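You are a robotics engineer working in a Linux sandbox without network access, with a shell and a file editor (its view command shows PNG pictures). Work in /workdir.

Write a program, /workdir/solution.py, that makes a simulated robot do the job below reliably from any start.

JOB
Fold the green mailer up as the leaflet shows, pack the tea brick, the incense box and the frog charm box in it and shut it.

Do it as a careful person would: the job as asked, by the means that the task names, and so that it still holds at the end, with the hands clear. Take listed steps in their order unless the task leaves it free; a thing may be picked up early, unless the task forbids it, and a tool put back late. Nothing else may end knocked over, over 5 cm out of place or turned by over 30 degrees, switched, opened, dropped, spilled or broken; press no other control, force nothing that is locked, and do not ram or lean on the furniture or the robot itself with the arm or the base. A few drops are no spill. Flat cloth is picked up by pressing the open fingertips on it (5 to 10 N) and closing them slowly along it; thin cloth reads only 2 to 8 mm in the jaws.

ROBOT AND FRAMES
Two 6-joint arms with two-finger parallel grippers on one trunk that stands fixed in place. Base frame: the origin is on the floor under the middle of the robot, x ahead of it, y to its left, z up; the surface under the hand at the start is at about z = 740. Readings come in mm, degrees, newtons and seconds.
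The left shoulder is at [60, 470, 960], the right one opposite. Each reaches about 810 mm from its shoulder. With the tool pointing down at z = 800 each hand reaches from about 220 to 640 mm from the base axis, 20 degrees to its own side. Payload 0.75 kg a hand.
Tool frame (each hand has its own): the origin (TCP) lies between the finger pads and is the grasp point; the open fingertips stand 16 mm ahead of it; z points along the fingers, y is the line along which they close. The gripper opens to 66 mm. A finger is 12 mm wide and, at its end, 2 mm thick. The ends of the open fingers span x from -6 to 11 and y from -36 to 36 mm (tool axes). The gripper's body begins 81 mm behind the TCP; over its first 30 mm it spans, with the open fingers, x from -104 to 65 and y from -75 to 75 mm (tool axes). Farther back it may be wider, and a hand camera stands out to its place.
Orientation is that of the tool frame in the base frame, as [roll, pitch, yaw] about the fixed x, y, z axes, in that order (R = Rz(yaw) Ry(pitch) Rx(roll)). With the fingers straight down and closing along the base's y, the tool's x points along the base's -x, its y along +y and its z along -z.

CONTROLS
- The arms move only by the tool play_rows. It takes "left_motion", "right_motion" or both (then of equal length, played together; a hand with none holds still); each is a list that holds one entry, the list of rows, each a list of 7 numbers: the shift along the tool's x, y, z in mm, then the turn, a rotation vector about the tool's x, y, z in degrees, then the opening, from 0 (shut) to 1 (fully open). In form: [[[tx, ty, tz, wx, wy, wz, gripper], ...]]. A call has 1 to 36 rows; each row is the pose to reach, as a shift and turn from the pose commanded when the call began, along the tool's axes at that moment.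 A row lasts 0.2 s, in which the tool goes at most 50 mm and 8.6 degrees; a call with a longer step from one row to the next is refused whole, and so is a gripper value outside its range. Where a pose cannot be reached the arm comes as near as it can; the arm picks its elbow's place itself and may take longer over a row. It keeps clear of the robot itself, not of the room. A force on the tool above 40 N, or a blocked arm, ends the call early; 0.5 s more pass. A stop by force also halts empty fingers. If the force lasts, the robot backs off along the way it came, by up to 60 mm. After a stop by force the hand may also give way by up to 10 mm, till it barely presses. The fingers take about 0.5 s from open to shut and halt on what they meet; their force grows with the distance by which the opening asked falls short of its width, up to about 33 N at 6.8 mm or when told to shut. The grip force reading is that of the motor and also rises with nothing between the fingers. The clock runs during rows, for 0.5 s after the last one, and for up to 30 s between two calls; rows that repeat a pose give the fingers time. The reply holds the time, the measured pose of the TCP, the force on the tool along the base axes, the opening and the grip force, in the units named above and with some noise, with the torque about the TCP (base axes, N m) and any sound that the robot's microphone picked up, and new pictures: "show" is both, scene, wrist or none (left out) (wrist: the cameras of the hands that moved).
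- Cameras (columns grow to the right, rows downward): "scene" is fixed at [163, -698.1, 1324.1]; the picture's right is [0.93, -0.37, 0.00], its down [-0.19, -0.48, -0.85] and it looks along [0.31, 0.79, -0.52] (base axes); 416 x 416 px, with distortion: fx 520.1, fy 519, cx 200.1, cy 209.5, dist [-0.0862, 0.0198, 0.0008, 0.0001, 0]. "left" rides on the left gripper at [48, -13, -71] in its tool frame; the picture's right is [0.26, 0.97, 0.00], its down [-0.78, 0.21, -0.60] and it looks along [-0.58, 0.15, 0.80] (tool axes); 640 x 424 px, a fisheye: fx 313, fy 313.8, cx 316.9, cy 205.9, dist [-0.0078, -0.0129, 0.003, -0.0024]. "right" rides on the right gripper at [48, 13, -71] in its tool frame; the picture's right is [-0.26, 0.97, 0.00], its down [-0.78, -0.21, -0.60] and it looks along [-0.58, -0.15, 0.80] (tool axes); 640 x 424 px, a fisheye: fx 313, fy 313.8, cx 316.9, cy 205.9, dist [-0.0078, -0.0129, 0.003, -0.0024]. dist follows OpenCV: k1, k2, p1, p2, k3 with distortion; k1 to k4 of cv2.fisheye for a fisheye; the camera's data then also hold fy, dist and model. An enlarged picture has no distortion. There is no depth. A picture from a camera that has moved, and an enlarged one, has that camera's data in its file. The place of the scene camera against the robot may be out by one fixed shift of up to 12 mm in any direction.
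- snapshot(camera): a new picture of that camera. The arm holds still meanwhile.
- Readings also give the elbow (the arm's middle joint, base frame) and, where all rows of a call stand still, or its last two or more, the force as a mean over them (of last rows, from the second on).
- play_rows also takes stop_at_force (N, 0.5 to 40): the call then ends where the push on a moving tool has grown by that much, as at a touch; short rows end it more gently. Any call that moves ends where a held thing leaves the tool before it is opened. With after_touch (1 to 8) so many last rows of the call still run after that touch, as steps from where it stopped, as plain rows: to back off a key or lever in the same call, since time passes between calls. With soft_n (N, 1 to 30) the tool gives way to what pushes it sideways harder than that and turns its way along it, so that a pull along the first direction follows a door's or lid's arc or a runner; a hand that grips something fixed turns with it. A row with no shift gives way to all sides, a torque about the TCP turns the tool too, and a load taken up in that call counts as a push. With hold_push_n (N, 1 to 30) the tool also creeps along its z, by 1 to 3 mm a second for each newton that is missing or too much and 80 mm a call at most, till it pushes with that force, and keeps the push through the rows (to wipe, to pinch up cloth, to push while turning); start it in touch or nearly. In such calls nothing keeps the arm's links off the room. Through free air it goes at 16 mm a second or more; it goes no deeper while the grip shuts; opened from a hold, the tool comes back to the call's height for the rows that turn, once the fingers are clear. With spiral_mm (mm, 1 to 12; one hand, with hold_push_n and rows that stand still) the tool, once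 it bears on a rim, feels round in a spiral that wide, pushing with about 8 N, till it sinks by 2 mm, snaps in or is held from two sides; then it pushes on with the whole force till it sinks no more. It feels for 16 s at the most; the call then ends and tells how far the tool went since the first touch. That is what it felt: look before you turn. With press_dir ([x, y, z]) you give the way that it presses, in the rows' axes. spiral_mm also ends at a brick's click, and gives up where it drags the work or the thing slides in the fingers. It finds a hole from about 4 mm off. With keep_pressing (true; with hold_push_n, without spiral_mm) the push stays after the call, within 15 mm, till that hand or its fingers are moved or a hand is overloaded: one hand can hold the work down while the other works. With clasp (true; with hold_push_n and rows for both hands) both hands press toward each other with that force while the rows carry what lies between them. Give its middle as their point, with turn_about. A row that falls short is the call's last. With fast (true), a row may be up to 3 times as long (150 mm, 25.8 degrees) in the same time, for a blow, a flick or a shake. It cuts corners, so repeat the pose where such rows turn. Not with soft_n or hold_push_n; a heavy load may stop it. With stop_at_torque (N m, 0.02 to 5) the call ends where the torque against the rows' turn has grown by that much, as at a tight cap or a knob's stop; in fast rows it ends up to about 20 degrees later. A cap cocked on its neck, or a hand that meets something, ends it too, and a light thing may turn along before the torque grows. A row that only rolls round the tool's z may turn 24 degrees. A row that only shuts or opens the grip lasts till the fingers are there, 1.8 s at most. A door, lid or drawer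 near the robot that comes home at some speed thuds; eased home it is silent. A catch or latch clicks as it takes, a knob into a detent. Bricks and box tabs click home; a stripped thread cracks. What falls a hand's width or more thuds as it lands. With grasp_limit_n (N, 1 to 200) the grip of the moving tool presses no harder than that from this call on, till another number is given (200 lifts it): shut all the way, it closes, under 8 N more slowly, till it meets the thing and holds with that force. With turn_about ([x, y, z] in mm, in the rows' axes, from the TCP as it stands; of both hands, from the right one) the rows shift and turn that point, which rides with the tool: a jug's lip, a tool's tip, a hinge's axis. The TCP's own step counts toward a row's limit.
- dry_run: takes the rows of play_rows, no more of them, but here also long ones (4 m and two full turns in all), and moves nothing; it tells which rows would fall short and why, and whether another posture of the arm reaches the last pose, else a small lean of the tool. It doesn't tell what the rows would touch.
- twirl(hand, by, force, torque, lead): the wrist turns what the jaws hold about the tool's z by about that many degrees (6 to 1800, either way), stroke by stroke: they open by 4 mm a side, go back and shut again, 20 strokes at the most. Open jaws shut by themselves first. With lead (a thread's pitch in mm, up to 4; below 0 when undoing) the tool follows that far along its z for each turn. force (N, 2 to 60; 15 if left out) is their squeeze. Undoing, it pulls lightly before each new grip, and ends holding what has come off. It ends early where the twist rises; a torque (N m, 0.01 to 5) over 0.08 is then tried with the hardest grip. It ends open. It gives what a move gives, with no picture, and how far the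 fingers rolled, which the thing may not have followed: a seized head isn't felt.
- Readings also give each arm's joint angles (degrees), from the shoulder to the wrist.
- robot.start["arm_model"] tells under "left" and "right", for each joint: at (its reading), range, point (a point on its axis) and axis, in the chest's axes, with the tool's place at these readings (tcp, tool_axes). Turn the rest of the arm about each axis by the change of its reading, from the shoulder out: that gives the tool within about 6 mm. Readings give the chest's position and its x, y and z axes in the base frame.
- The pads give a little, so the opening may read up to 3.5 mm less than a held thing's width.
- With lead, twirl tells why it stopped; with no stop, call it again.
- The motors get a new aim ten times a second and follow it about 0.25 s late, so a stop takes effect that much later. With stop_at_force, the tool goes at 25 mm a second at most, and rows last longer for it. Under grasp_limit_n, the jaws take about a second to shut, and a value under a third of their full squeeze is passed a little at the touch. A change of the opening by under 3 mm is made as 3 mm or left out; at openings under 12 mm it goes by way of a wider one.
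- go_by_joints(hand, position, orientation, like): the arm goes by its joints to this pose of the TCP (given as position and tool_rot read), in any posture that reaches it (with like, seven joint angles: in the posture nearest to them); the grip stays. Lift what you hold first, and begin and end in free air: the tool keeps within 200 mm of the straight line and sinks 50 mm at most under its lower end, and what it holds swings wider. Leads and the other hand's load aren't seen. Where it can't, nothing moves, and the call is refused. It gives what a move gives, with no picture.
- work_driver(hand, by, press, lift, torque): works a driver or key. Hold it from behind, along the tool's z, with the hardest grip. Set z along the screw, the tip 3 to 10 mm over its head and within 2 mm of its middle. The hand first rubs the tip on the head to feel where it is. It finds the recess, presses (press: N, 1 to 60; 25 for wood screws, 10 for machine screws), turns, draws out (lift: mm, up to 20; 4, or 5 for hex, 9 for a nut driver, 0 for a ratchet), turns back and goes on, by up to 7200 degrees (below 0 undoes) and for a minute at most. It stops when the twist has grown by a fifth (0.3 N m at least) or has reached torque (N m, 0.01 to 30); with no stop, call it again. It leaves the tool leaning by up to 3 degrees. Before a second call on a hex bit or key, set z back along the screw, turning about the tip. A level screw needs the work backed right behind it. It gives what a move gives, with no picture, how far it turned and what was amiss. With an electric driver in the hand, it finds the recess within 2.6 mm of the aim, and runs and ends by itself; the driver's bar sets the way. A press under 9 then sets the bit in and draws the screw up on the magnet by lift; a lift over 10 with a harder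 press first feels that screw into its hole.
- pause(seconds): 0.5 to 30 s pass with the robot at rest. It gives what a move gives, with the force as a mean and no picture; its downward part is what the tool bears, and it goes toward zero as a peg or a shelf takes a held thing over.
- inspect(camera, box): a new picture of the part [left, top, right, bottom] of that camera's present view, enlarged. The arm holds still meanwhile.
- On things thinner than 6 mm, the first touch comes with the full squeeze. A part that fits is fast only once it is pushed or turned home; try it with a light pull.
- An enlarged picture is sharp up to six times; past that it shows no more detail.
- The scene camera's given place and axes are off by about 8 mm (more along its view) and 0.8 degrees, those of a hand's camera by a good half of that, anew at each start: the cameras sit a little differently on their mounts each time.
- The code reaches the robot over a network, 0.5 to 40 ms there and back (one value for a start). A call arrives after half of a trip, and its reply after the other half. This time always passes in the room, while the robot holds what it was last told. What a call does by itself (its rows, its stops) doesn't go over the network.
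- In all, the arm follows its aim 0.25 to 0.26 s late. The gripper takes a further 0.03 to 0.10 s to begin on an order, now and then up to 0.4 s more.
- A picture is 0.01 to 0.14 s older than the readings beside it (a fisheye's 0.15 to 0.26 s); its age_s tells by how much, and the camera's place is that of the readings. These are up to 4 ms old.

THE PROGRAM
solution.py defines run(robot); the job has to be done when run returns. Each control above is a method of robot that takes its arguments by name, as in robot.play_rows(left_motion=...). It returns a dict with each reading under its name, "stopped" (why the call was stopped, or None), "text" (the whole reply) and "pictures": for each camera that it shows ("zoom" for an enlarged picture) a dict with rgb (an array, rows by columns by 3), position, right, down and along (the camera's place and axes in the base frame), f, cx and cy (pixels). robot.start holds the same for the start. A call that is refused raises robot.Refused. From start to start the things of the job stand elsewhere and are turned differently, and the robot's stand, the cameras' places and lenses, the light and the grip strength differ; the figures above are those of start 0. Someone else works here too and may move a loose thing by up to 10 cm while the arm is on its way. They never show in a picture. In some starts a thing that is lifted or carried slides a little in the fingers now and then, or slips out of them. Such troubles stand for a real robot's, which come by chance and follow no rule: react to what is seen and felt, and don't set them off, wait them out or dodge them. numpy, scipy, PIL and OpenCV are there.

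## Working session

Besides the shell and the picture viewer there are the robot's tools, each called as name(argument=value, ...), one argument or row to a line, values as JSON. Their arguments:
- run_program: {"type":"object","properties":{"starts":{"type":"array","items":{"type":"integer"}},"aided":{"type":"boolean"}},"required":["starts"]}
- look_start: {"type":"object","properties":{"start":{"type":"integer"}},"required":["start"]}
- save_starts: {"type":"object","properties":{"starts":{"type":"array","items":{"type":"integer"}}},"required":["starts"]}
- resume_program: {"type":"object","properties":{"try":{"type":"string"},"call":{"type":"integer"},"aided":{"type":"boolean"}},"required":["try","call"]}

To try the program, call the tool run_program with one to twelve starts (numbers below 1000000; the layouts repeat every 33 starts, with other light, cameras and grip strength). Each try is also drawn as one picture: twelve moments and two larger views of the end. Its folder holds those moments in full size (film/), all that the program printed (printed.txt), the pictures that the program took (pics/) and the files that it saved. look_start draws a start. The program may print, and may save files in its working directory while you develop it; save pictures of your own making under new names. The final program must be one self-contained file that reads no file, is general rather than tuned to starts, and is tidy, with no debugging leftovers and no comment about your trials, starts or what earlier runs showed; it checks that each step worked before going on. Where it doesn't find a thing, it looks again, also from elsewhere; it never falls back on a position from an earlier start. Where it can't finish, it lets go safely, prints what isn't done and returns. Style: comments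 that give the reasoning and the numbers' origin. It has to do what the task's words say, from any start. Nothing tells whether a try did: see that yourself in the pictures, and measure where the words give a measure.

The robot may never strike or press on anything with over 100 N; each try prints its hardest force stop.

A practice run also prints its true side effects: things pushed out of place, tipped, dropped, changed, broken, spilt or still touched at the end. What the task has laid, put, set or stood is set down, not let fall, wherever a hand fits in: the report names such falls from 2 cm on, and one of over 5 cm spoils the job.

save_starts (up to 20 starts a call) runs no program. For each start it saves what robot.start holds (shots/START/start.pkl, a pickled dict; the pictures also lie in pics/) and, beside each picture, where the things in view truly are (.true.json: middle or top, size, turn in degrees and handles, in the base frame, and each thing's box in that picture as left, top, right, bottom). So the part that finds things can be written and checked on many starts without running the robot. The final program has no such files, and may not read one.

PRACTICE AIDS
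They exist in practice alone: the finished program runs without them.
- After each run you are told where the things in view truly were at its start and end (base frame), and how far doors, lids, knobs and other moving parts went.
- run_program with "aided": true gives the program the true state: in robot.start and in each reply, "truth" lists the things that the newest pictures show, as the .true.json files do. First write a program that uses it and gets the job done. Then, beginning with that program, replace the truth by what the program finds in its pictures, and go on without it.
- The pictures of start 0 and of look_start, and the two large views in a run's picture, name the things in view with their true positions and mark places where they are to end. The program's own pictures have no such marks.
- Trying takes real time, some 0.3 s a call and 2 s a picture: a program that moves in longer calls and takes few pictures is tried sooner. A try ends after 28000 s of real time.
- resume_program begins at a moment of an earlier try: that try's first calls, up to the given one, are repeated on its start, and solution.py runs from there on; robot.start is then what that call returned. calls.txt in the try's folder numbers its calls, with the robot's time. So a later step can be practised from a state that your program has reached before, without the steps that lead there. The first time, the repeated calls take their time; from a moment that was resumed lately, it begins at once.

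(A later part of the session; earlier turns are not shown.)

```bash
cd /workdir/src; cat a_math.py b_arm.py c_card.py
```

```text
import itertools
import re

import cv2
import numpy as np
from scipy.optimize import least_squares
from scipy.spatial.transform import Rotation

# Units are mm, degrees and newtons throughout.
X, Y, UP = np.eye(3)
NONE = np.zeros(3)
TABLE = 740.0


class Trouble(Exception):
    """A step did not work; the text says what is amiss."""


def vec(*numbers):
    return np.array(numbers, float)


def sin(angle):
    return np.sin(np.radians(angle))


def cos(angle):
    return np.cos(np.radians(angle))


def atan2(y, x):
    return np.degrees(np.arctan2(y, x))


def wrap(angle):
    return (angle + 180) % 360 - 180


def norm(v):
    return float(np.linalg.norm(v))


def turn(vector):
    return Rotation.from_rotvec(np.radians(vector)).as_matrix()


def turn_of(matrix):
    return np.degrees(Rotation.from_matrix(matrix).as_rotvec())


def ry(angle):
    c, s = cos(angle), sin(angle)
    return np.array([[c, 0, s], [0, 1, 0], [-s, 0, c]])


def rz(angle):
    c, s = cos(angle), sin(angle)
    return np.array([[c, -s, 0], [s, c, 0], [0, 0, 1]])


def upright(yaw, lean_x=0, lean_y=0):
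    """A tool that points down with its camera looking toward `yaw` (it closes across that way),
    then leant so that the wrist goes toward +x and +y by the given angles."""
    return turn([-lean_y, lean_x, 0]) @ rz(yaw) @ ry(180)


def steps(first, last, most):
    """Values after `first` up to `last`, at most `most` apart."""
    return np.linspace(first, last, int(np.ceil(abs(last - first) / most - 1e-9)) + 1)[1:]


# ---------------------------------------------------------------------------------------------------------------
# Arms and hands

# The hand in its tool frame, measured in the cameras' pictures. A finger tapers: for each z, its least and
# greatest x and its thickness. The blocks are the finger rail, the motor, the two cameras and the wrist.
TIP = vec(3.5, 0, 16)
FINGER = np.array([(-72, -23, 24, 31), (-62, -23, 24, 31), (-50, -31, 32, 27), (-41, -27, 28, 26), (-29, -22, 21, 23),
                   (-14, -14.5, 16, 16.5), (4, -6, 11, 8), (10, -2.5, 8, 4.5), (16, .5, 6.5, 1.5)])
BLOCKS = np.array([[(-30, -79, -98), (30, 79, -72)], [(-42, -36, -135), (35, 36, -72)],
                   [(35, -24, -92), (63, 24, -70)], [(-118, -23, -130), (-75, 23, -97)],
                   [(-85, -20, -136), (-40, 20, -110)], [(-30, -30, -230), (30, 30, -135)]], float)
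# The trunk's deck overhangs the near edge of the table: how far it juts out, and its lower and upper side.
DECK = (175, 815, 855)


def block_points(low, high, spacing=12):
    axes = [np.linspace(a, b, int((b - a) / spacing) + 2) for a, b in zip(low, high)]
    points = np.stack(np.meshgrid(*axes, indexing='ij'), -1).reshape(-1, 3)
    return points[((points == low) | (points == high)).any(1)]


BODY_POINTS = np.vstack([block_points(*block) for block in BLOCKS])
FINGER_POINTS = np.array([(x, y, z) for z, a, b, t in FINGER for x in np.linspace(a, b, 4) for y in (0, t / 2, t)])


def hand_points(tcp, axes, grip):
    finger = FINGER_POINTS + 33 * grip * Y
    return np.vstack([finger, finger * [1, -1, 1], BODY_POINTS]) @ axes.T + tcp


def hand_distance(tcp, axes, grip, points):
    """How near the given points come to a hand; 0 where one is inside it, and 50 at most."""
    local = (points - tcp) @ axes
    local = local[(np.abs(local + (28, 0, 107)) < (140, 130, 173)).all(1)]
    if not len(local):
        return 50.0
    outside = np.maximum(np.abs(local - BLOCKS.mean(1)[:, None]) - np.diff(BLOCKS, axis=1) / 2, 0)
    body = np.sqrt(np.einsum('bpk,bpk->bp', outside, outside).min())
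    x, y, z = local[:, 0], np.abs(local[:, 1]) - 33 * grip, local[:, 2]
    low, high, thick = (np.interp(z, FINGER[:, 0], FINGER[:, k]) for k in (1, 2, 3))
    gaps = np.c_[.9 * np.maximum(low - x, x - high), np.maximum(-y, .9 * (y - thick)), np.maximum(z - 16, -72 - z)]
    return min(body, np.linalg.norm(np.maximum(gaps, 0), axis=1).min(), 50.0)


def deck_distance(points):
    front, low, high = DECK
    above = np.maximum(points[:, 2] - high, low - points[:, 2])
    return np.hypot(np.maximum(points[:, 0] - front, 0), np.maximum(above, 0)).min()


class Arm:
    """One arm: its kinematics, its calibration and what it was last told."""

    REAL = [0, 1, 3, 4, 5, 6]  # the third of the seven joints listed is fixed

    def __init__(self, start, name):
        model = start['arm_model'][name]
        points = np.array(model['point'])[self.REAL]
        self.name, self.sign = name, 1 if name == 'left' else -1
        self.limits = np.array(model['range'])[self.REAL]
        self.shoulder = points[1] + np.round(start['chest position'])
        upper = points[2] - points[1]
        self.upper, self.fore = norm(upper), norm(points[4] - points[2])
        self.reach = norm(model['tcp'] - points[4])
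        self.kink = atan2(norm(upper[:2]), upper[2]) - model['at'][1]
        # What the readings are off by: six joint zeros, the arm's foot, the camera's place and its turn.
        self.errors = np.zeros(15)
        self.read(start)
        self.goal, self.sent = self.q.copy(), self.q.copy()
        self.grip, self.push = self.gap / 66, NONE

    def chain(self, q):
        """TCP, tool axes, and a point and the axis of each joint."""
        waist = rz(-self.sign * q[0])
        forearm = waist @ ry(q[1] + q[2])
        rolled = forearm @ rz(-self.sign * q[3])
        tool = rolled @ ry(q[4]) @ rz(-self.sign * q[5])
        elbow = self.shoulder + self.upper * waist @ vec(sin(q[1] + self.kink), 0, cos(q[1] + self.kink))
        wrist = elbow + self.fore * forearm[:, 2]
        points = np.array([self.shoulder, self.shoulder, elbow, wrist, wrist, wrist])
        axes = np.array([-self.sign * UP, waist[:, 1], waist[:, 1], -self.sign * forearm[:, 2], rolled[:, 1],
                         -self.sign * tool[:, 2]])
        return wrist + self.reach * tool[:, 2], tool, points, axes

    def jacobian(self, q):
        tcp, _, points, axes = self.chain(q)
        return np.vstack([np.radians(np.cross(axes, tcp - points).T), axes.T])

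    def read(self, reply):
        """Take the readings over. The pose is given more finely than the joints, so it refines them."""
        if self.name + '_position' not in reply:
            return
        q = np.array(reply[self.name + '_joint angles'])[self.REAL]
        tcp, tool = self.chain(q)[:2]
        seen = Rotation.from_euler('xyz', reply[self.name + '_tool_rot'], degrees=True).as_matrix()
        miss = np.r_[reply[self.name + '_position'] - tcp, turn_of(seen @ tool.T)]
        weight = vec(10, 10, 10, 20, 20, 20)
        system = np.vstack([self.jacobian(q) * weight[:, None], 30 * np.eye(6)])
        self.q = q + np.linalg.lstsq(system, np.r_[miss * weight, np.zeros(6)], rcond=None)[0]
        self.gap = reply[self.name + '_finger_gap']
        self.force = np.array(reply[self.name + '_wrist_force'])

    def pose(self, q, errors=None):
        """Where the TCP and its axes truly are when the joints read q."""
        errors = self.errors if errors is None else errors
        tcp, tool = self.chain(q + errors[:6])[:2]
        return tcp + errors[6:9], tool

    def postures(self, tcp, tool):
        """The joint readings that give this true pose: none, or the wrist bent either way."""
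        to_wrist = tcp - self.errors[6:9] - self.reach * tool[:, 2] - self.shoulder
        span, bearing = norm(to_wrist), atan2(to_wrist[1], to_wrist[0])
        if span > self.upper + self.fore - 2 or span < 100:
            return []
        slope = atan2(norm(to_wrist[:2]), to_wrist[2])
        upper = slope - np.degrees(np.arccos((self.upper ** 2 + span ** 2 - self.fore ** 2) / (2 * self.upper * span)))
        fore = slope + np.degrees(np.arccos((self.fore ** 2 + span ** 2 - self.upper ** 2) / (2 * self.fore * span)))
        rest = (rz(bearing) @ ry(fore)).T @ tool
        roll, bend = atan2(rest[1, 2], rest[0, 2]), atan2(norm(rest[:2, 2]), rest[2, 2])
        spin = atan2(rest[2, 1], -rest[2, 0])
        found = [vec(-self.sign * bearing, upper - self.kink, fore - upper + self.kink, -self.sign * wrap(roll + half),
                     way * bend, -self.sign * wrap(spin + half)) - self.errors[:6] for half, way in ((0, 1), (180, -1))]
        return [q for q in found if self.margin(q) > 1]

    def margin(self, q):
        return min((q - self.limits[:, 0]).min(), (self.limits[:, 1] - q).min())

    def ease(self, q):
        """Degrees to spare before a joint's stop, or the stretched elbow or wrist, where control gets poor."""
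        return min(self.margin(q) + 15, abs(q[4]), q[2] - self.kink)

    def command(self, q, heading):
        """The joints to ask for so that the soft arm is at q and exerts self.push, its joints going the ways `heading`.

        Sag, friction band and stiffness (N m per degree) are fitted to the gap between commands and readings.
        """
        tcp, _, points, axes = self.chain(q)
        at_wrist, at_tcp = (-(np.cross(p - points, UP) * axes).sum(1) for p in (points[4], tcp))
        sag = vec(0, -1.22 * at_wrist[1] / 400, -.33 * at_wrist[2] / 250, -.0023 * at_tcp[3], -.001 * at_tcp[4], 0)
        band = vec(.18, 1.05 * at_wrist[1] / 400, .4 * at_wrist[2] / 250, .15, .25, .15)
        torque = np.cross(axes, tcp - points) @ self.push / 1000
        # Under load the friction is less sure, so a lead that would take from the push is left out.
        heading = np.where(heading * torque < -.3, 0, heading)
        return q + sag + band * heading + torque / vec(2.6, 3.8, 6.2, 1.1, 2.2, .5)

    def camera(self, picture, q, errors=None):
        """A picture of the hand's camera, with the camera put where it truly was."""
        errors = self.errors if errors is None else errors
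        (read_at, read_axes), (at, axes) = self.chain(q)[:2], self.pose(q, errors)
        change = axes @ turn(errors[12:]) @ read_axes.T
        place = at + axes @ (read_axes.T @ (picture['position'] - read_at) + errors[9:12])
        return dict(picture, position=place, **{k: change @ picture[k] for k in ('right', 'down', 'along')})


# ---------------------------------------------------------------------------------------------------------------
# The mailer
#
# Its frame has the origin on the table under the middle of the base, x toward the lid and y to the left. The
# die-cut was measured in enlarged pictures of the flat blank. The card is 3 mm thick and hinges about its middle.

CARD = 3.0
WALL, LID, TUCK, TUCK_END = 50.5, 117.6, 215.0, 277.7  # creases and end along x
EAR, WING, SIDE, TOP, INNER, INNER_END = 84.9, 77.1, 88.3, 155.2, 162.1, 228.1  # and along y
SIDE_CREASES = [('side', 1), ('top', 1), ('inner', 1)]
BASE_POINTS = [(0, -40), (0, -20), (0, -55)]


def both(half):
    return half + [(x, -y) for x, y in half[::-1]]


def mirrored(outline, x=1, y=1):
    return [(a * x, b * y) for a, b in outline][::x * y]


def die_cut():
    """For each panel: the one it hangs on, the way from that to it, its crease's distance that way, its outline."""
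    ear = [(116, EAR), (114.6, 106.7), (99.8, 132.1), (58, 132.1), (54.1, 128.2), (53.8, EAR)]
    wing = [(210.2, WING), (189.2, 135.8), (162, 135.8), (138.9, 115.7), (126.6, 99.5), (121.3, 85.1), (120.3, WING)]
    panels = {
        'base': (None, X, 0, both([(WALL, SIDE), (-WALL, SIDE)])),
        'front': ('base', -X, WALL, both([(-WALL, 86), (-117.8, 86), (-117.8, 10.8), (-110, 7.7), (-107, 2)])),
        'back': ('base', X, WALL, both([(LID, 86), (WALL, 86)])),
        'lid': ('back', X, LID, both([(TUCK, 78.1), (LID, 78.1)])),
        'tuck': ('lid', X, TUCK, both([(TUCK_END, 51.1), (274.6, 61.4), (266.3, 69.6), (255.8, 72.8), (TUCK, 72.8)]))}
    for s in (1, -1):
        panels['front ear', s] = ('front', s * Y, EAR, mirrored(ear, -1, s))
        panels['back ear', s] = ('back', s * Y, EAR, mirrored(ear, 1, s))
        panels['wing', s] = ('lid', s * Y, WING, mirrored(wing, 1, s))
        panels['side', s] = ('base', s * Y, SIDE, mirrored([(52, SIDE), (52, TOP), (-52, TOP), (-52, SIDE)], 1, s))
        panels['top', s] = (('side', s), s * Y, TOP, mirrored([(48, TOP), (48, INNER), (-48, INNER), (-48, TOP)], 1, s))
        panels['inner', s] = (('top', s), s * Y, INNER, mirrored(
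            [(48, INNER), (45, INNER_END), (9, INNER_END), (8, 231.2), (-8, 231.2), (-9, INNER_END), (-45, INNER_END),
             (-48, INNER)], 1, s))
    return {name: (parent, way, crease, np.c_[outline, np.full(len(outline), CARD / 2)])
            for name, (parent, way, crease, outline) in panels.items()}


def fill(outline, spacing=7):
    """Points over a flat panel and along its edges."""
    low, high = outline.min(0), outline.max(0)
    contour = outline[:, :2].astype(np.float32)
    inside = [(x, y, CARD / 2) for x in np.arange(low[0], high[0], spacing) for y in np.arange(low[1], high[1], spacing)
              if cv2.pointPolygonTest(contour, (x, y), False) > 0]
    edges = [np.linspace(a, b, int(norm(b - a) / spacing) + 2) for a, b in zip(outline, np.roll(outline, -1, 0))]
    return np.vstack([np.reshape(inside, (-1, 3))] + edges)


PANELS = die_cut()
PANEL_POINTS = {name: fill(panel[3]) for name, panel in PANELS.items()}


def folded(folds, axes=np.eye(3), shift=NONE):
    """For each panel the turn and shift that take it from the flat blank to its place."""
    placed = {None: (axes, shift)}
    for name, (parent, way, crease, _) in PANELS.items():
        axes, shift = placed[parent]
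        hinge, fold = way * crease + UP * CARD / 2, turn(np.cross(way, UP) * folds.get(name, 0))
        placed[name] = axes @ fold, shift + axes @ (hinge - fold @ hinge)
    return placed


def set_after(angle):
    """Where a crease comes to rest after being bent this far: it keeps a good half, beyond the first 10 degrees."""
    return .57 * max(angle - 10, 0)


class Flap:
    """Creases that are bent together, and the point of a panel's cut edge by which they are worked."""

    def __init__(self, creases, panel, edge, gives=()):
        self.creases, self.panel, self.edge, self.gives = creases, panel, edge, dict(gives)
        self.way = PANELS[panel][1]

    def along(self, angle):
        """The way from the crease to the edge, when the flap is bent by `angle`."""
        return self.way * cos(angle) + UP * sin(angle)

    def tool(self, stance, lean):
        """A hand that leans the flap's way. The stance tells how far it looks, and leans, to the left of that."""
        look, aside = stance
        return turn(np.cross(UP, self.way) * lean) @ rz(atan2(self.way[1], self.way[0])) @ upright(look, 0, aside)


class Mailer:
    """Where the mailer lies and how far each crease is folded."""

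    def __init__(self, x, y, yaw, folds=()):
        self.x, self.y, self.yaw = x, y, yaw
        self.folds = {**dict.fromkeys(PANELS, 0.0), **dict(folds)}

    @property
    def origin(self):
        return vec(self.x, self.y, TABLE)

    def changed(self, changes):
        """A copy with other values for 'x', 'y', 'yaw' or folds."""
        place = [changes.get(k, getattr(self, k)) for k in ('x', 'y', 'yaw')]
        return Mailer(*place, {name: changes.get(name, fold) for name, fold in self.folds.items()})

    def value(self, key):
        return self.folds[key] if key in self.folds else getattr(self, key)

    def placements(self):
        return folded(self.folds, rz(self.yaw), self.origin)

    def cloud(self, without=()):
        placed = self.placements()
        return np.vstack([points @ placed[name][0].T + placed[name][1] for name, points in PANEL_POINTS.items()
                          if name not in without])



class Item:
    """One of the three small boxes. Its yaw is that of its long side; the jaws close across that."""

    def __init__(self, name, length, width, height):
        self.name, self.size = name, vec(length, width, height)
        self.at, self.yaw = None, 0.  # the middle of its underside, in the base frame

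    def cloud(self):
        half = self.size * (.5, .5, 0)
        return block_points(-half, self.size - half, 8) @ rz(self.yaw).T + self.at
```

```bash
cd /workdir/src; cat d_see.py e_move.py f_job.py
```

```text
# ---------------------------------------------------------------------------------------------------------------
# Seeing the mailer

def project(picture, points):
    """Pixels of points given in the base frame."""
    offset = np.atleast_2d(points) - picture['position']
    x, y, z = (offset @ picture[k] for k in ('right', 'down', 'along'))
    k = picture.get('dist')
    if picture.get('model') == 'fisheye':
        radius = np.hypot(x, y) + 1e-9
        angle = np.arctan2(radius, z)
        inner = np.minimum(angle, 1.3) ** 2  # the lens's polynomial means nothing outside the picture
        scale = angle * (1 + inner * (k[0] + inner * (k[1] + inner * (k[2] + inner * k[3])))) / radius
        u, v = x * scale, y * scale
    else:
        u, v = x / np.maximum(z, 1), y / np.maximum(z, 1)
        if k is not None:
            square = np.minimum(u * u + v * v, 1)
            scale = 1 + square * (k[0] + square * k[1])
            u, v = u * scale, v * scale
    return np.c_[picture['f'] * u + picture['cx'], picture.get('fy', picture['f']) * v + picture['cy']]


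def developed(picture):
    """The picture with two more layers: how green and how bright each pixel is."""
    rgb = cv2.GaussianBlur(picture['rgb'].astype(np.float32), (0, 0), .7) + 6
    return dict(picture, green=2 * rgb[..., 1] / (rgb[..., 0] + rgb[..., 2]) - 1, bright=rgb.mean(2))


def sample(layer, pixels, outside=-1.):
    pixels = pixels.astype(np.float32)
    rows = pixels.reshape(-1, 1, 2) if pixels.ndim == 2 else pixels
    found = cv2.remap(layer, rows[..., 0], rows[..., 1], cv2.INTER_LINEAR, borderValue=outside)
    return found.reshape(pixels.shape[:-1])


def shifted(picture, change):
    spin = turn(change[3:])
    return dict(picture, position=picture['position'] + change[:3],
                **{k: spin @ picture[k] for k in ('right', 'down', 'along')})


def search_blank(pictures, cell=4):
    """The flat blank's rough place: the best match of its shape with the green seen on the table."""
    x, y = np.meshgrid(np.arange(-200, 960, cell), np.arange(-640, 640, cell), indexing='ij')
    ground = np.stack([x, y, np.full(x.shape, TABLE + CARD)], -1).reshape(-1, 3)
    votes = np.zeros(x.shape, np.float32)
    for picture in pictures:
        pixels = project(picture, ground).reshape(*x.shape, 2)
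        green, bright = sample(picture['green'], pixels), sample(picture['bright'], pixels)
        votes += np.where(green > .25, 1, np.where(bright > 90, -1, 0))  # the dark arms tell nothing
    votes = np.clip(votes / 2, -1, 1)
    half, best = 320 // cell, (-1e9,)
    for yaw in range(-180, 180, 3):
        shape = np.zeros((2 * half + 1,) * 2, np.float32)
        for panel in PANELS.values():
            cv2.fillPoly(shape, [np.int32((panel[3] @ rz(yaw).T)[:, 1::-1] / cell + half + .5)], 1)
        shape = 2 * shape - cv2.dilate(shape, np.ones((13, 13)))
        _, score, _, (column, row) = cv2.minMaxLoc(cv2.matchTemplate(votes, shape, cv2.TM_CCORR) / np.abs(shape).sum())
        best = max(best, (score, x[row + half, 0], y[0, column + half], yaw))
    return Mailer(*map(float, best[1:])), best[0]


def edge_samples(outline, spacing=3):
    """Points along a panel's edges, and the edges' directions."""
    found = []
    for a, b in zip(outline, np.roll(outline, -1, 0)):
        length = norm(b - a)
        if length > 6:
            along = (b - a) / length
            found += [(a + s * along, along) for s in np.linspace(2, length - 2, int(length / spacing))]
    return np.array(found)


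PANEL_EDGES = {name: edge_samples(panel[3]) for name, panel in PANELS.items()}


def skyline(picture, mailer):
    """Where the model's green meets the background: panels, points on the flat blank, pixels, outward normals."""
    mask = np.zeros(picture['green'].shape, np.float32)
    names, flat, pixels, normals = [], [], [], []
    placed = mailer.placements()
    for name in PANELS:
        axes, shift = placed[name]
        face = UP * CARD / 2 * np.sign((picture['position'] - shift) @ axes[:, 2] - CARD / 2)
        points, along = PANEL_EDGES[name][:, 0] + face, PANEL_EDGES[name][:, 1]
        at, ahead, outside = (project(picture, (points + step) @ axes.T + shift)
                              for step in (0, along, np.cross(along, UP)))
        cv2.fillPoly(mask, [np.int32(at * 8)], 1, shift=3)
        normal = (ahead - at)[:, ::-1] * [1, -1]
        normal *= (np.sign(((outside - at) * normal).sum(1)) / (np.linalg.norm(normal, axis=1) + 1e-9))[:, None]
        names += [list(PANELS).index(name)] * len(at)
        flat.append(points), pixels.append(at), normals.append(normal)
    flat, pixels, normals = map(np.vstack, (flat, pixels, normals))
    across = sample(mask, pixels[:, None] + normals[:, None] * vec(-4, 2.5, 5, 8)[:, None])
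    keep = (across[:, 0] > .5) & (np.abs(across[:, 1:]).max(1) < .1)
    return np.array(names)[keep], flat[keep], pixels[keep], normals[keep]


def match_skyline(picture, mailer, span):
    """Pairs points of the model's skyline with the nearest step from green to table within `span` pixels."""
    names, flat, pixels, normals = skyline(picture, mailer)
    is_green = picture['green'] > .25
    if not len(names) or is_green.sum() < 200:
        return names[:0], flat[:0], pixels[:0], normals[:0]
    level, light = np.median(picture['green'][is_green]), np.median(picture['bright'][is_green])
    walk = np.arange(-span - 3, span + 3.1, .5)
    line = pixels[:, None] + normals[:, None] * walk[:, None]
    green, bright = sample(picture['green'], line) / level, sample(picture['bright'], line) / light
    # Half the card's greenness marks the edge; 3 pixels on it must be neither green nor the dark of a hand.
    step = ((green[:, 6:-7] > .5) & (green[:, 7:-6] <= .5) & (green[:, :-13] > .7) & (green[:, 13:] < .3)
            & (bright[:, 13:] > .8))
    nearest = np.where(step, np.abs(walk[6:-7]), 1e9).argmin(1)
    rows = np.arange(len(names))
    before, after = green[rows, nearest + 6], green[rows, nearest + 7]
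    found = pixels + normals * (walk[nearest + 6] + .5 * (before - .5) / np.maximum(before - after, 1e-6))[:, None]
    keep = step.any(1)
    return names[keep], flat[keep], found[keep], normals[keep]


def edge_misses(picture, mailer, matches):
    names, flat, found, normals = matches
    placed = mailer.placements()
    axes, shift = (np.array([placed[name][k] for name in PANELS])[names] for k in (0, 1))
    return ((project(picture, np.einsum('nij,nj->ni', axes, flat) + shift) - found) * normals).sum(1)


def robust_fit(misses, first, span):
    return least_squares(misses, first, loss='soft_l1' if span > 8 else 'cauchy', f_scale=max(.7, span / 6))


def fit_camera(picture, mailer, spans):
    """The picture with its camera moved so that the model lies on the blank, or None if it won't."""
    change = np.zeros(6)
    for span in spans:
        matches = match_skyline(shifted(picture, change), mailer, span)
        if len(matches[0]) < 80:
            return None
        fit = robust_fit(lambda c: np.r_[edge_misses(shifted(picture, c), mailer, matches), c[:3] / 30, c[3:] / 8],
                         change, span)
        change = fit.x
    return shifted(picture, change) if np.median(np.abs(fit.fun)) < .4 else None


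def fit_arms(views, mailer):
    """Finds the arms' errors and the blank's place from views (arm, joints, picture); returns the place and how
    many views of the worse arm agree with it."""
    arms = list({arm.name: arm for arm, _, _ in views}.values())
    # How large each error may be: the wrist sags most, and the foot is tied loosely since only the gap between
    # the two arms matters.
    spread = np.tile([.5, .5, .5, 1.5, 3, .5, 8, 3, 2, 3, 3, 3, .5, .5, .5], len(arms))
    for spans in ((40, 25, 15, 8, 5, 3), (20, 10, 5, 3, 3)):
        fitted = [(arm, q, picture, fit_camera(arm.camera(picture, q), mailer, spans)) for arm, q, picture in views]
        fitted = [view for view in fitted if view[3]]

        def misses(values):
            errors = dict(zip(arms, values[3:].reshape(-1, 15)))
            spin, origin = rz(values[2] - mailer.yaw), vec(*values[:2], TABLE)
            found = []
            for arm, q, picture, seen in fitted:
                camera = arm.camera(picture, q, errors[arm])
                found += [camera['position'] - origin - spin @ (seen['position'] - mailer.origin),
                          120 * sum(np.cross(spin @ seen[k], camera[k]) for k in ('right', 'down', 'along'))]
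            return np.r_[np.ravel(found), values[3:] / spread]

        first = np.r_[mailer.x, mailer.y, mailer.yaw, np.ravel([arm.errors for arm in arms])]
        fit = least_squares(misses, first, loss='soft_l1')
        for arm, errors in zip(arms, fit.x[3:].reshape(-1, 15)):
            arm.errors = errors
        mailer = Mailer(*fit.x[:3])
    agree = np.abs(fit.fun[:6 * len(fitted)]).reshape(-1, 6).max(1) < 4
    return mailer, min(sum(ok and view[0] is arm for ok, view in zip(agree, fitted)) for arm in arms)


# ---------------------------------------------------------------------------------------------------------------
# Moving the hands

class Pose:
    """A hand's pose in the mailer's frame: the point midway between the fingertips, the tool's axes, the opening
    (0 to 1) and the force that the hand is to exert."""

    def __init__(self, at, axes, grip=0., push=NONE):
        self.at, self.axes, self.grip, self.push = np.array(at, float), axes, grip, np.array(push, float)

    def moved(self, step=NONE, **changes):
        return Pose(**{**vars(self), 'at': self.at + step, **changes})

    def turned(self, point, vector):
        spin = turn(vector)
        return Pose(point + spin @ (self.at - point), spin @ self.axes, self.grip, self.push)


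def finger_at(point, axes, toward, grip=1., push=NONE):
    """The pose that puts the end of one finger's pad at `point`: the finger that the other lies `toward` from."""
    return Pose(point + axes[:, 1] * np.sign(axes[:, 1] @ toward) * 33 * grip, axes, grip, push)


class Hands:
    """Moves the two hands. Poses are written for the left hand and side; face(-1) mirrors them for the right."""

    PARK = vec(5, -25, 125, 0, 75, 0)  # joints: folded up high over the arm's own side
    PACE = vec(2.2, 2.2, 1.6, .9, 1, .8) / 6  # rows per degree of each joint: about 25 mm a row at the hand

    def __init__(self, robot):
        self.robot = robot
        self.arms = {1: Arm(robot.start, 'left'), -1: Arm(robot.start, 'right')}
        self.mailer, self.things = None, {}
        self.items = [Item('tea brick', 75, 46, 17), Item('incense box', 70, 36, 16), Item('frog charm box', 48, 44, 17)]
        self.face(1)

    def face(self, side):
        self.side, self.mirror = side, np.diag([1., side, 1.])
        self.own, self.other = self.arms[side], self.arms[-side]

    def call(self, control, **arguments):
        reply = getattr(self.robot, control)(**arguments)
        for arm in self.arms.values():
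            arm.read(reply)
        return reply

    def photo(self, arm):
        picture = developed(self.call('snapshot', camera=arm.name)['pictures'][arm.name])
        return arm, arm.q.copy(), picture

    @property
    def frame(self):
        return rz(self.mailer.yaw) @ self.mirror

    def to_base(self, pose):
        axes = self.frame @ pose.axes @ self.mirror
        return self.mailer.origin + self.frame @ pose.at - axes @ TIP, axes

    def pose_of(self, arm, q):
        tcp, axes = arm.pose(q)
        return Pose(self.frame.T @ (tcp + axes @ TIP - self.mailer.origin), self.frame.T @ axes @ self.mirror,
                    arm.grip, self.frame.T @ arm.push)

    def where(self, arm):
        return self.pose_of(arm, arm.q)

    def aim(self, arm):
        return self.pose_of(arm, arm.goal)

    def by_joints(self, arm, q):
        tcp, axes = arm.chain(q)[:2]
        self.call('go_by_joints', hand=arm.name, position=tcp.tolist(), like=np.insert(q, 2, 0).tolist(),
                  orientation=Rotation.from_matrix(axes).as_euler('xyz', degrees=True).tolist())
        arm.sent = q

    def anchor(self, arm, q=None):
        """Rows count from the pose last commanded, which is unknown at first and after a stop. A move by joints
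        makes it known: to the command q, or else to where the arm stands."""
        if q is None:
            arm.goal, arm.push = arm.q.copy(), NONE
        try:
            self.by_joints(arm, arm.command(arm.q, 0) if q is None else q)
        except self.robot.Refused:
            arm.sent = arm.command(arm.q, 0)

    def track(self, arm, poses, speed=15, spin=5, q=None):
        """Rows (joints, opening, force) along straight lines through the poses, from the arm's goal or from q."""
        last, q = (self.aim(arm), arm.goal) if q is None else (poses[0], q)
        rows = []
        for pose in poses:
            change = turn_of(last.axes.T @ pose.axes)
            for k in steps(0, 1, 1 / max(1, norm(pose.at - last.at) / speed, norm(change) / spin)):
                between = Pose(last.at + k * (pose.at - last.at), last.axes @ turn(k * change))
                nearby = [p for p in arm.postures(*self.to_base(between)) if np.abs(p - q).max() < 45]
                if not nearby:
                    raise Trouble(f'the {arm.name} hand cannot reach {between.at.round()}')
                q = nearby[0]
                rows.append((q, last.grip + k * (pose.grip - last.grip),
                             self.frame @ (last.push + k * (pose.push - last.push))))
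            last = pose
        return rows

    def play(self, tracks, slips=True, **options):
        """Plays rows for one or both arms ({arm: rows}), after checking that the hands miss each other."""
        count = max(map(len, tracks.values())) + 3  # the last rows let the arms settle
        tracks = {arm: rows + rows[-1:] * (count - len(rows)) for arm, rows in tracks.items()}
        for k in range(count - 3):
            states = [tracks[arm][k] if arm in tracks else (arm.goal, arm.grip) for arm in self.arms.values()]
            left, right = [(*arm.pose(state[0]), state[1]) for arm, state in zip(self.arms.values(), states)]
            if hand_distance(*left, hand_points(*right)) < 3:
                raise Trouble('the hands would meet')
        commands = {}
        for arm, rows in tracks.items():
            commands[arm], since, heading, still = [(arm.sent, arm.grip)], arm.goal.copy(), np.zeros(6), 0
            for q, grip, arm.push in rows:
                # Friction opposes the way that each joint goes. At rest it fades, and a lead kept up against it
                # would turn into some 10 N on whatever the hand touches.
                still = still + 1 if np.allclose(q, arm.goal, atol=1e-3) else 0
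                went = np.abs(q - since) > .05
                heading[went], since[went], arm.goal = np.sign(q - since)[went], q[went], q
                heading *= still < 2
                commands[arm].append((arm.command(q, heading), grip))
        # A row may go 50 mm and 8.6 degrees; longer ones are split, for both arms alike.
        rows = {arm: [] for arm in tracks}
        for k in range(count):
            ends = [(*arm.chain(c[k][0])[:2], *arm.chain(c[k + 1][0])[:2]) for arm, c in commands.items()]
            parts = max(1, *(max(norm(b - a) / 45, norm(turn_of(m.T @ n)) / 8) for a, m, b, n in ends))
            for arm, c in commands.items():
                rows[arm] += [(c[k][0] + s * (c[k + 1][0] - c[k][0]), c[k + 1][1]) for s in steps(0, 1, 1 / parts)]
        first, count = 0, len(rows[arm])
        while first < count:
            motions = {}
            for arm in rows:
                start, axes = arm.chain(arm.sent)[:2]
                motion = []
                for arm.sent, arm.grip in rows[arm][first:first + 36]:
                    tcp, tool = arm.chain(arm.sent)[:2]
                    motion.append(np.r_[axes.T @ (tcp - start), turn_of(axes.T @ tool), np.clip(arm.grip, 0, 1)].tolist())
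                motions[arm.name + '_motion'] = [motion]
            reply = self.call('play_rows', **motions, **options)
            slipped = re.search(r'row (\d+).*held thing left', reply['text'])
            first += int(slipped[1]) if slipped else 36
            if slipped and slips:
                # Card that gives way between the fingers counts as a lost grasp, which slackens both arms.
                first = min(first, count - 1)
                for arm in sorted(self.arms.values(), key=lambda arm: arm in rows):
                    self.anchor(arm, rows[arm][first - 1][0] if arm in rows else arm.sent)
            elif reply['stopped'] or 'short' in reply['text']:
                for arm in self.arms.values():
                    self.anchor(arm)
                raise Trouble(f'a move was cut short: {reply["stopped"] or "out of reach"}')

    def go(self, arm, *poses, speed=15, spin=5, **options):
        self.play({arm: self.track(arm, poses, speed, spin)}, **options)

    def go_both(self, own, other, speed=15, spin=5):
        self.play({arm: self.track(arm, poses, speed, spin) for arm, poses in ((self.own, own), (self.other, other))})

    def obstacles(self, arm, without=()):
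        """Points on all that the arm has to miss: the mailer, the other things and the other arm."""
        other = self.arms[-arm.sign]
        elbow, wrist = other.chain(other.goal)[2][2:4]
        clouds = [hand_points(*other.pose(other.goal), other.grip), *self.things.values()]
        clouds += [np.linspace(elbow, wrist, 15) + 30 * way for way in (X, -X, UP, -UP)]
        return np.vstack(clouds + ([self.mailer.cloud(without)] if self.mailer else []))

    def room(self, arm, q, grip, cloud):
        """The hand's distance from the nearest obstacle, the deck and the table."""
        tcp, axes = arm.pose(q)
        points = hand_points(tcp, axes, grip)
        return min(hand_distance(tcp, axes, grip, cloud), deck_distance(points) - 8, points[:, 2].min() - TABLE)

    def route(self, arm, goal, grips):
        """Joints, a row apart, that lead to the goal through free air. Two trees of ways are grown from the two ends
        toward random postures till they meet; then corners are cut. Only near a tight end may the way be tight."""
        cloud, ends, dice = self.obstacles(arm), (arm.goal, goal), np.random.default_rng(0)
        rooms = [self.room(arm, end, grip, cloud) for end, grip in zip(ends, grips)]

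        def rows_apart(a, b):
            return np.abs((b - a) * self.PACE).max(-1)

        def leg(a, b):
            """The part of the straight way that is free, and whether that is all of it."""
            way = [a + k * (b - a) for k in steps(0, 1, 1 / max(rows_apart(a, b), 1))]
            for k, q in enumerate(way):
                spans = [rows_apart(q, end) for end in ends]
                need = min(25, *(.7 * room + 2.5 * max(span - 1, 0) for room, span in zip(rooms, spans)))
                grip = grips[np.argmin(spans)] if min(spans) < 3 else max(grips)
                if arm.margin(q) < 1 or q[2] - arm.kink < 15 or self.room(arm, q, grip, cloud) < need:
                    return way[:k], False
            return way, True

        def grow(tree, target):
            way = tree[np.argmin(rows_apart(np.array([way[-1] for way in tree]), target))]
            more, whole = leg(way[-1], target)
            tree += [way + more[:k + 1] for k in range(len(more))]
            return way + more, whole

        trees = [[[end]] for end in ends]
        for k in range(600):
            near = (ends[k % 2], self.PARK)[k % 6 > 3]
            first, _ = grow(trees[k % 2], near + dice.normal(size=6) * (k > 1) * dice.uniform(1, 12) / self.PACE)
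            second, met = grow(trees[1 - k % 2], first[-1])
            if met:
                rest, way = (first + second[-2::-1])[::1 - 2 * (k % 2)], [arm.goal]
                while len(rest) > 1:
                    cuts = ((n, *leg(rest[0], rest[n])) for n in range(len(rest) - 1, 1, -2))
                    n, more, _ = next((cut for cut in cuts if cut[2]), (1, rest[1:2], True))
                    way, rest = way + more, rest[n:]
                return way[1:]
        raise Trouble(f'no free way for the {arm.name} hand')

    def swing(self, arm, q, grip):
        """Goes to the joints q through free air."""
        way, jump = self.route(arm, q, (arm.grip, grip)), False
        grips = np.interp(range(len(way)), (min(2, len(way) / 2 - 2), max(len(way) - 4, len(way) / 2 - 1)), (arm.grip, grip))
        # Rows cannot take the wrist through its stretched posture, so those parts are done by joints.
        for stretched, part in itertools.groupby(zip(way, grips, [NONE] * len(way)), key=lambda row: abs(row[0][4]) < 15):
            part = list(part)
            if jump:
                self.by_joints(arm, part[0][0])
                arm.goal = part[0][0]
            if not stretched:
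                self.play({arm: part})
            jump = stretched

    def rehearse(self, arm, poses):
        """The best posture for a stroke: degrees to spare along it, and its rows."""
        best = (0, None)
        for q in arm.postures(*self.to_base(poses[0])):
            try:
                rows = self.track(arm, poses, 25, 10, q)
            except Trouble:
                continue
            best = max(best, (min(arm.ease(row[0]) for row in rows), rows), key=lambda option: option[0])
        return best

    def approach(self, arm, poses):
        """Goes to the first of the poses, in the posture that suits the whole stroke."""
        ease, rows = self.rehearse(arm, poses)
        if ease < 15:
            raise Trouble(f'the {arm.name} hand cannot make its stroke')
        self.swing(arm, rows[0][0], poses[0].grip)

    def park(self, arm):
        self.swing(arm, self.PARK, arm.grip)

    def sweep(self, arm, poses):
        """Points on all that the hand passes through in a stroke."""
        rows = self.rehearse(arm, poses)[1]
        if not rows:
            raise Trouble(f'the {arm.name} hand cannot make its stroke')
        points = np.vstack([hand_points(*arm.pose(q), grip) for q, grip, _ in rows])
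        return points[np.unique(np.floor(points / 11), axis=0, return_index=True)[1]]

    def free_poses(self, arm, points, hand, card):
        """Poses of the shut hand on any of the points, the best first: easy, upright, and well clear of the clouds
        of the other hand (the robot itself refuses to come within some 20 mm) and of the card."""
        options = []
        for yaw, lean, way in itertools.product(range(0, 360, 30), (0, 12, 24, 34, 42), range(0, 360, 30)):
            axes = upright(yaw, lean * cos(way), lean * sin(way))
            for rank, point in enumerate(points if lean or not way else []):
                pose = Pose(vec(*point, CARD)[:3], axes)
                at = self.to_base(pose)
                ease = max(map(arm.ease, arm.postures(*at)), default=0)
                body = BODY_POINTS @ at[1].T + at[0]
                if ease < 22 or deck_distance(body) < 22 or body[:, 2].min() < TABLE + 22:
                    continue
                room = min(hand_distance(*at, 0, card), 16)
                room = min(room, hand_distance(*at, 0, hand) - 14) if room > 5 else 0
                if room > 5:
                    options.append((room + .2 * min(ease, 40) - .1 * lean - 2 * rank, pose))
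        return [pose for _, pose in sorted(options, key=lambda option: -option[0])]

# ---------------------------------------------------------------------------------------------------------------
# The job

class Job(Hands):
    # Joints from which a hand sees the blank. They differ as much as they can, so that the views tell the
    # errors of the arm's joints apart from those of the camera's mount.
    SURVEY = [(45, 5, 100, 0, 65, -20), (69, 39, 59, -36, 85, -112), (39, 54, 42, 9, 90, -144), (26, 30, 98, 51, 77, -43),
              (28, 1, 142, 70, 54, -42), (38, 21, 128, 149, 30, 75), (74, 45, 58, -13, 85, 76), (60, 5, 95, 0, 75, 40)]

    def survey(self):
        """Looks at the flat blank from many postures, which places it and calibrates both arms against it."""
        for arm in self.arms.values():
            self.anchor(arm)
        self.park(self.arms[-1])
        for _ in range(3):
            views = []
            for arm in self.arms.values():
                for q in self.SURVEY:
                    self.swing(arm, vec(*q), 1)
                    views.append(self.photo(arm))
                self.park(arm)
            mailer, _ = search_blank([arm.camera(picture, q) for arm, q, picture in views])
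            mailer, agreeing = fit_arms(views, mailer)
            if agreeing >= 6:
                self.mailer = mailer
                return views
        raise Trouble('the flat mailer was not found')
```

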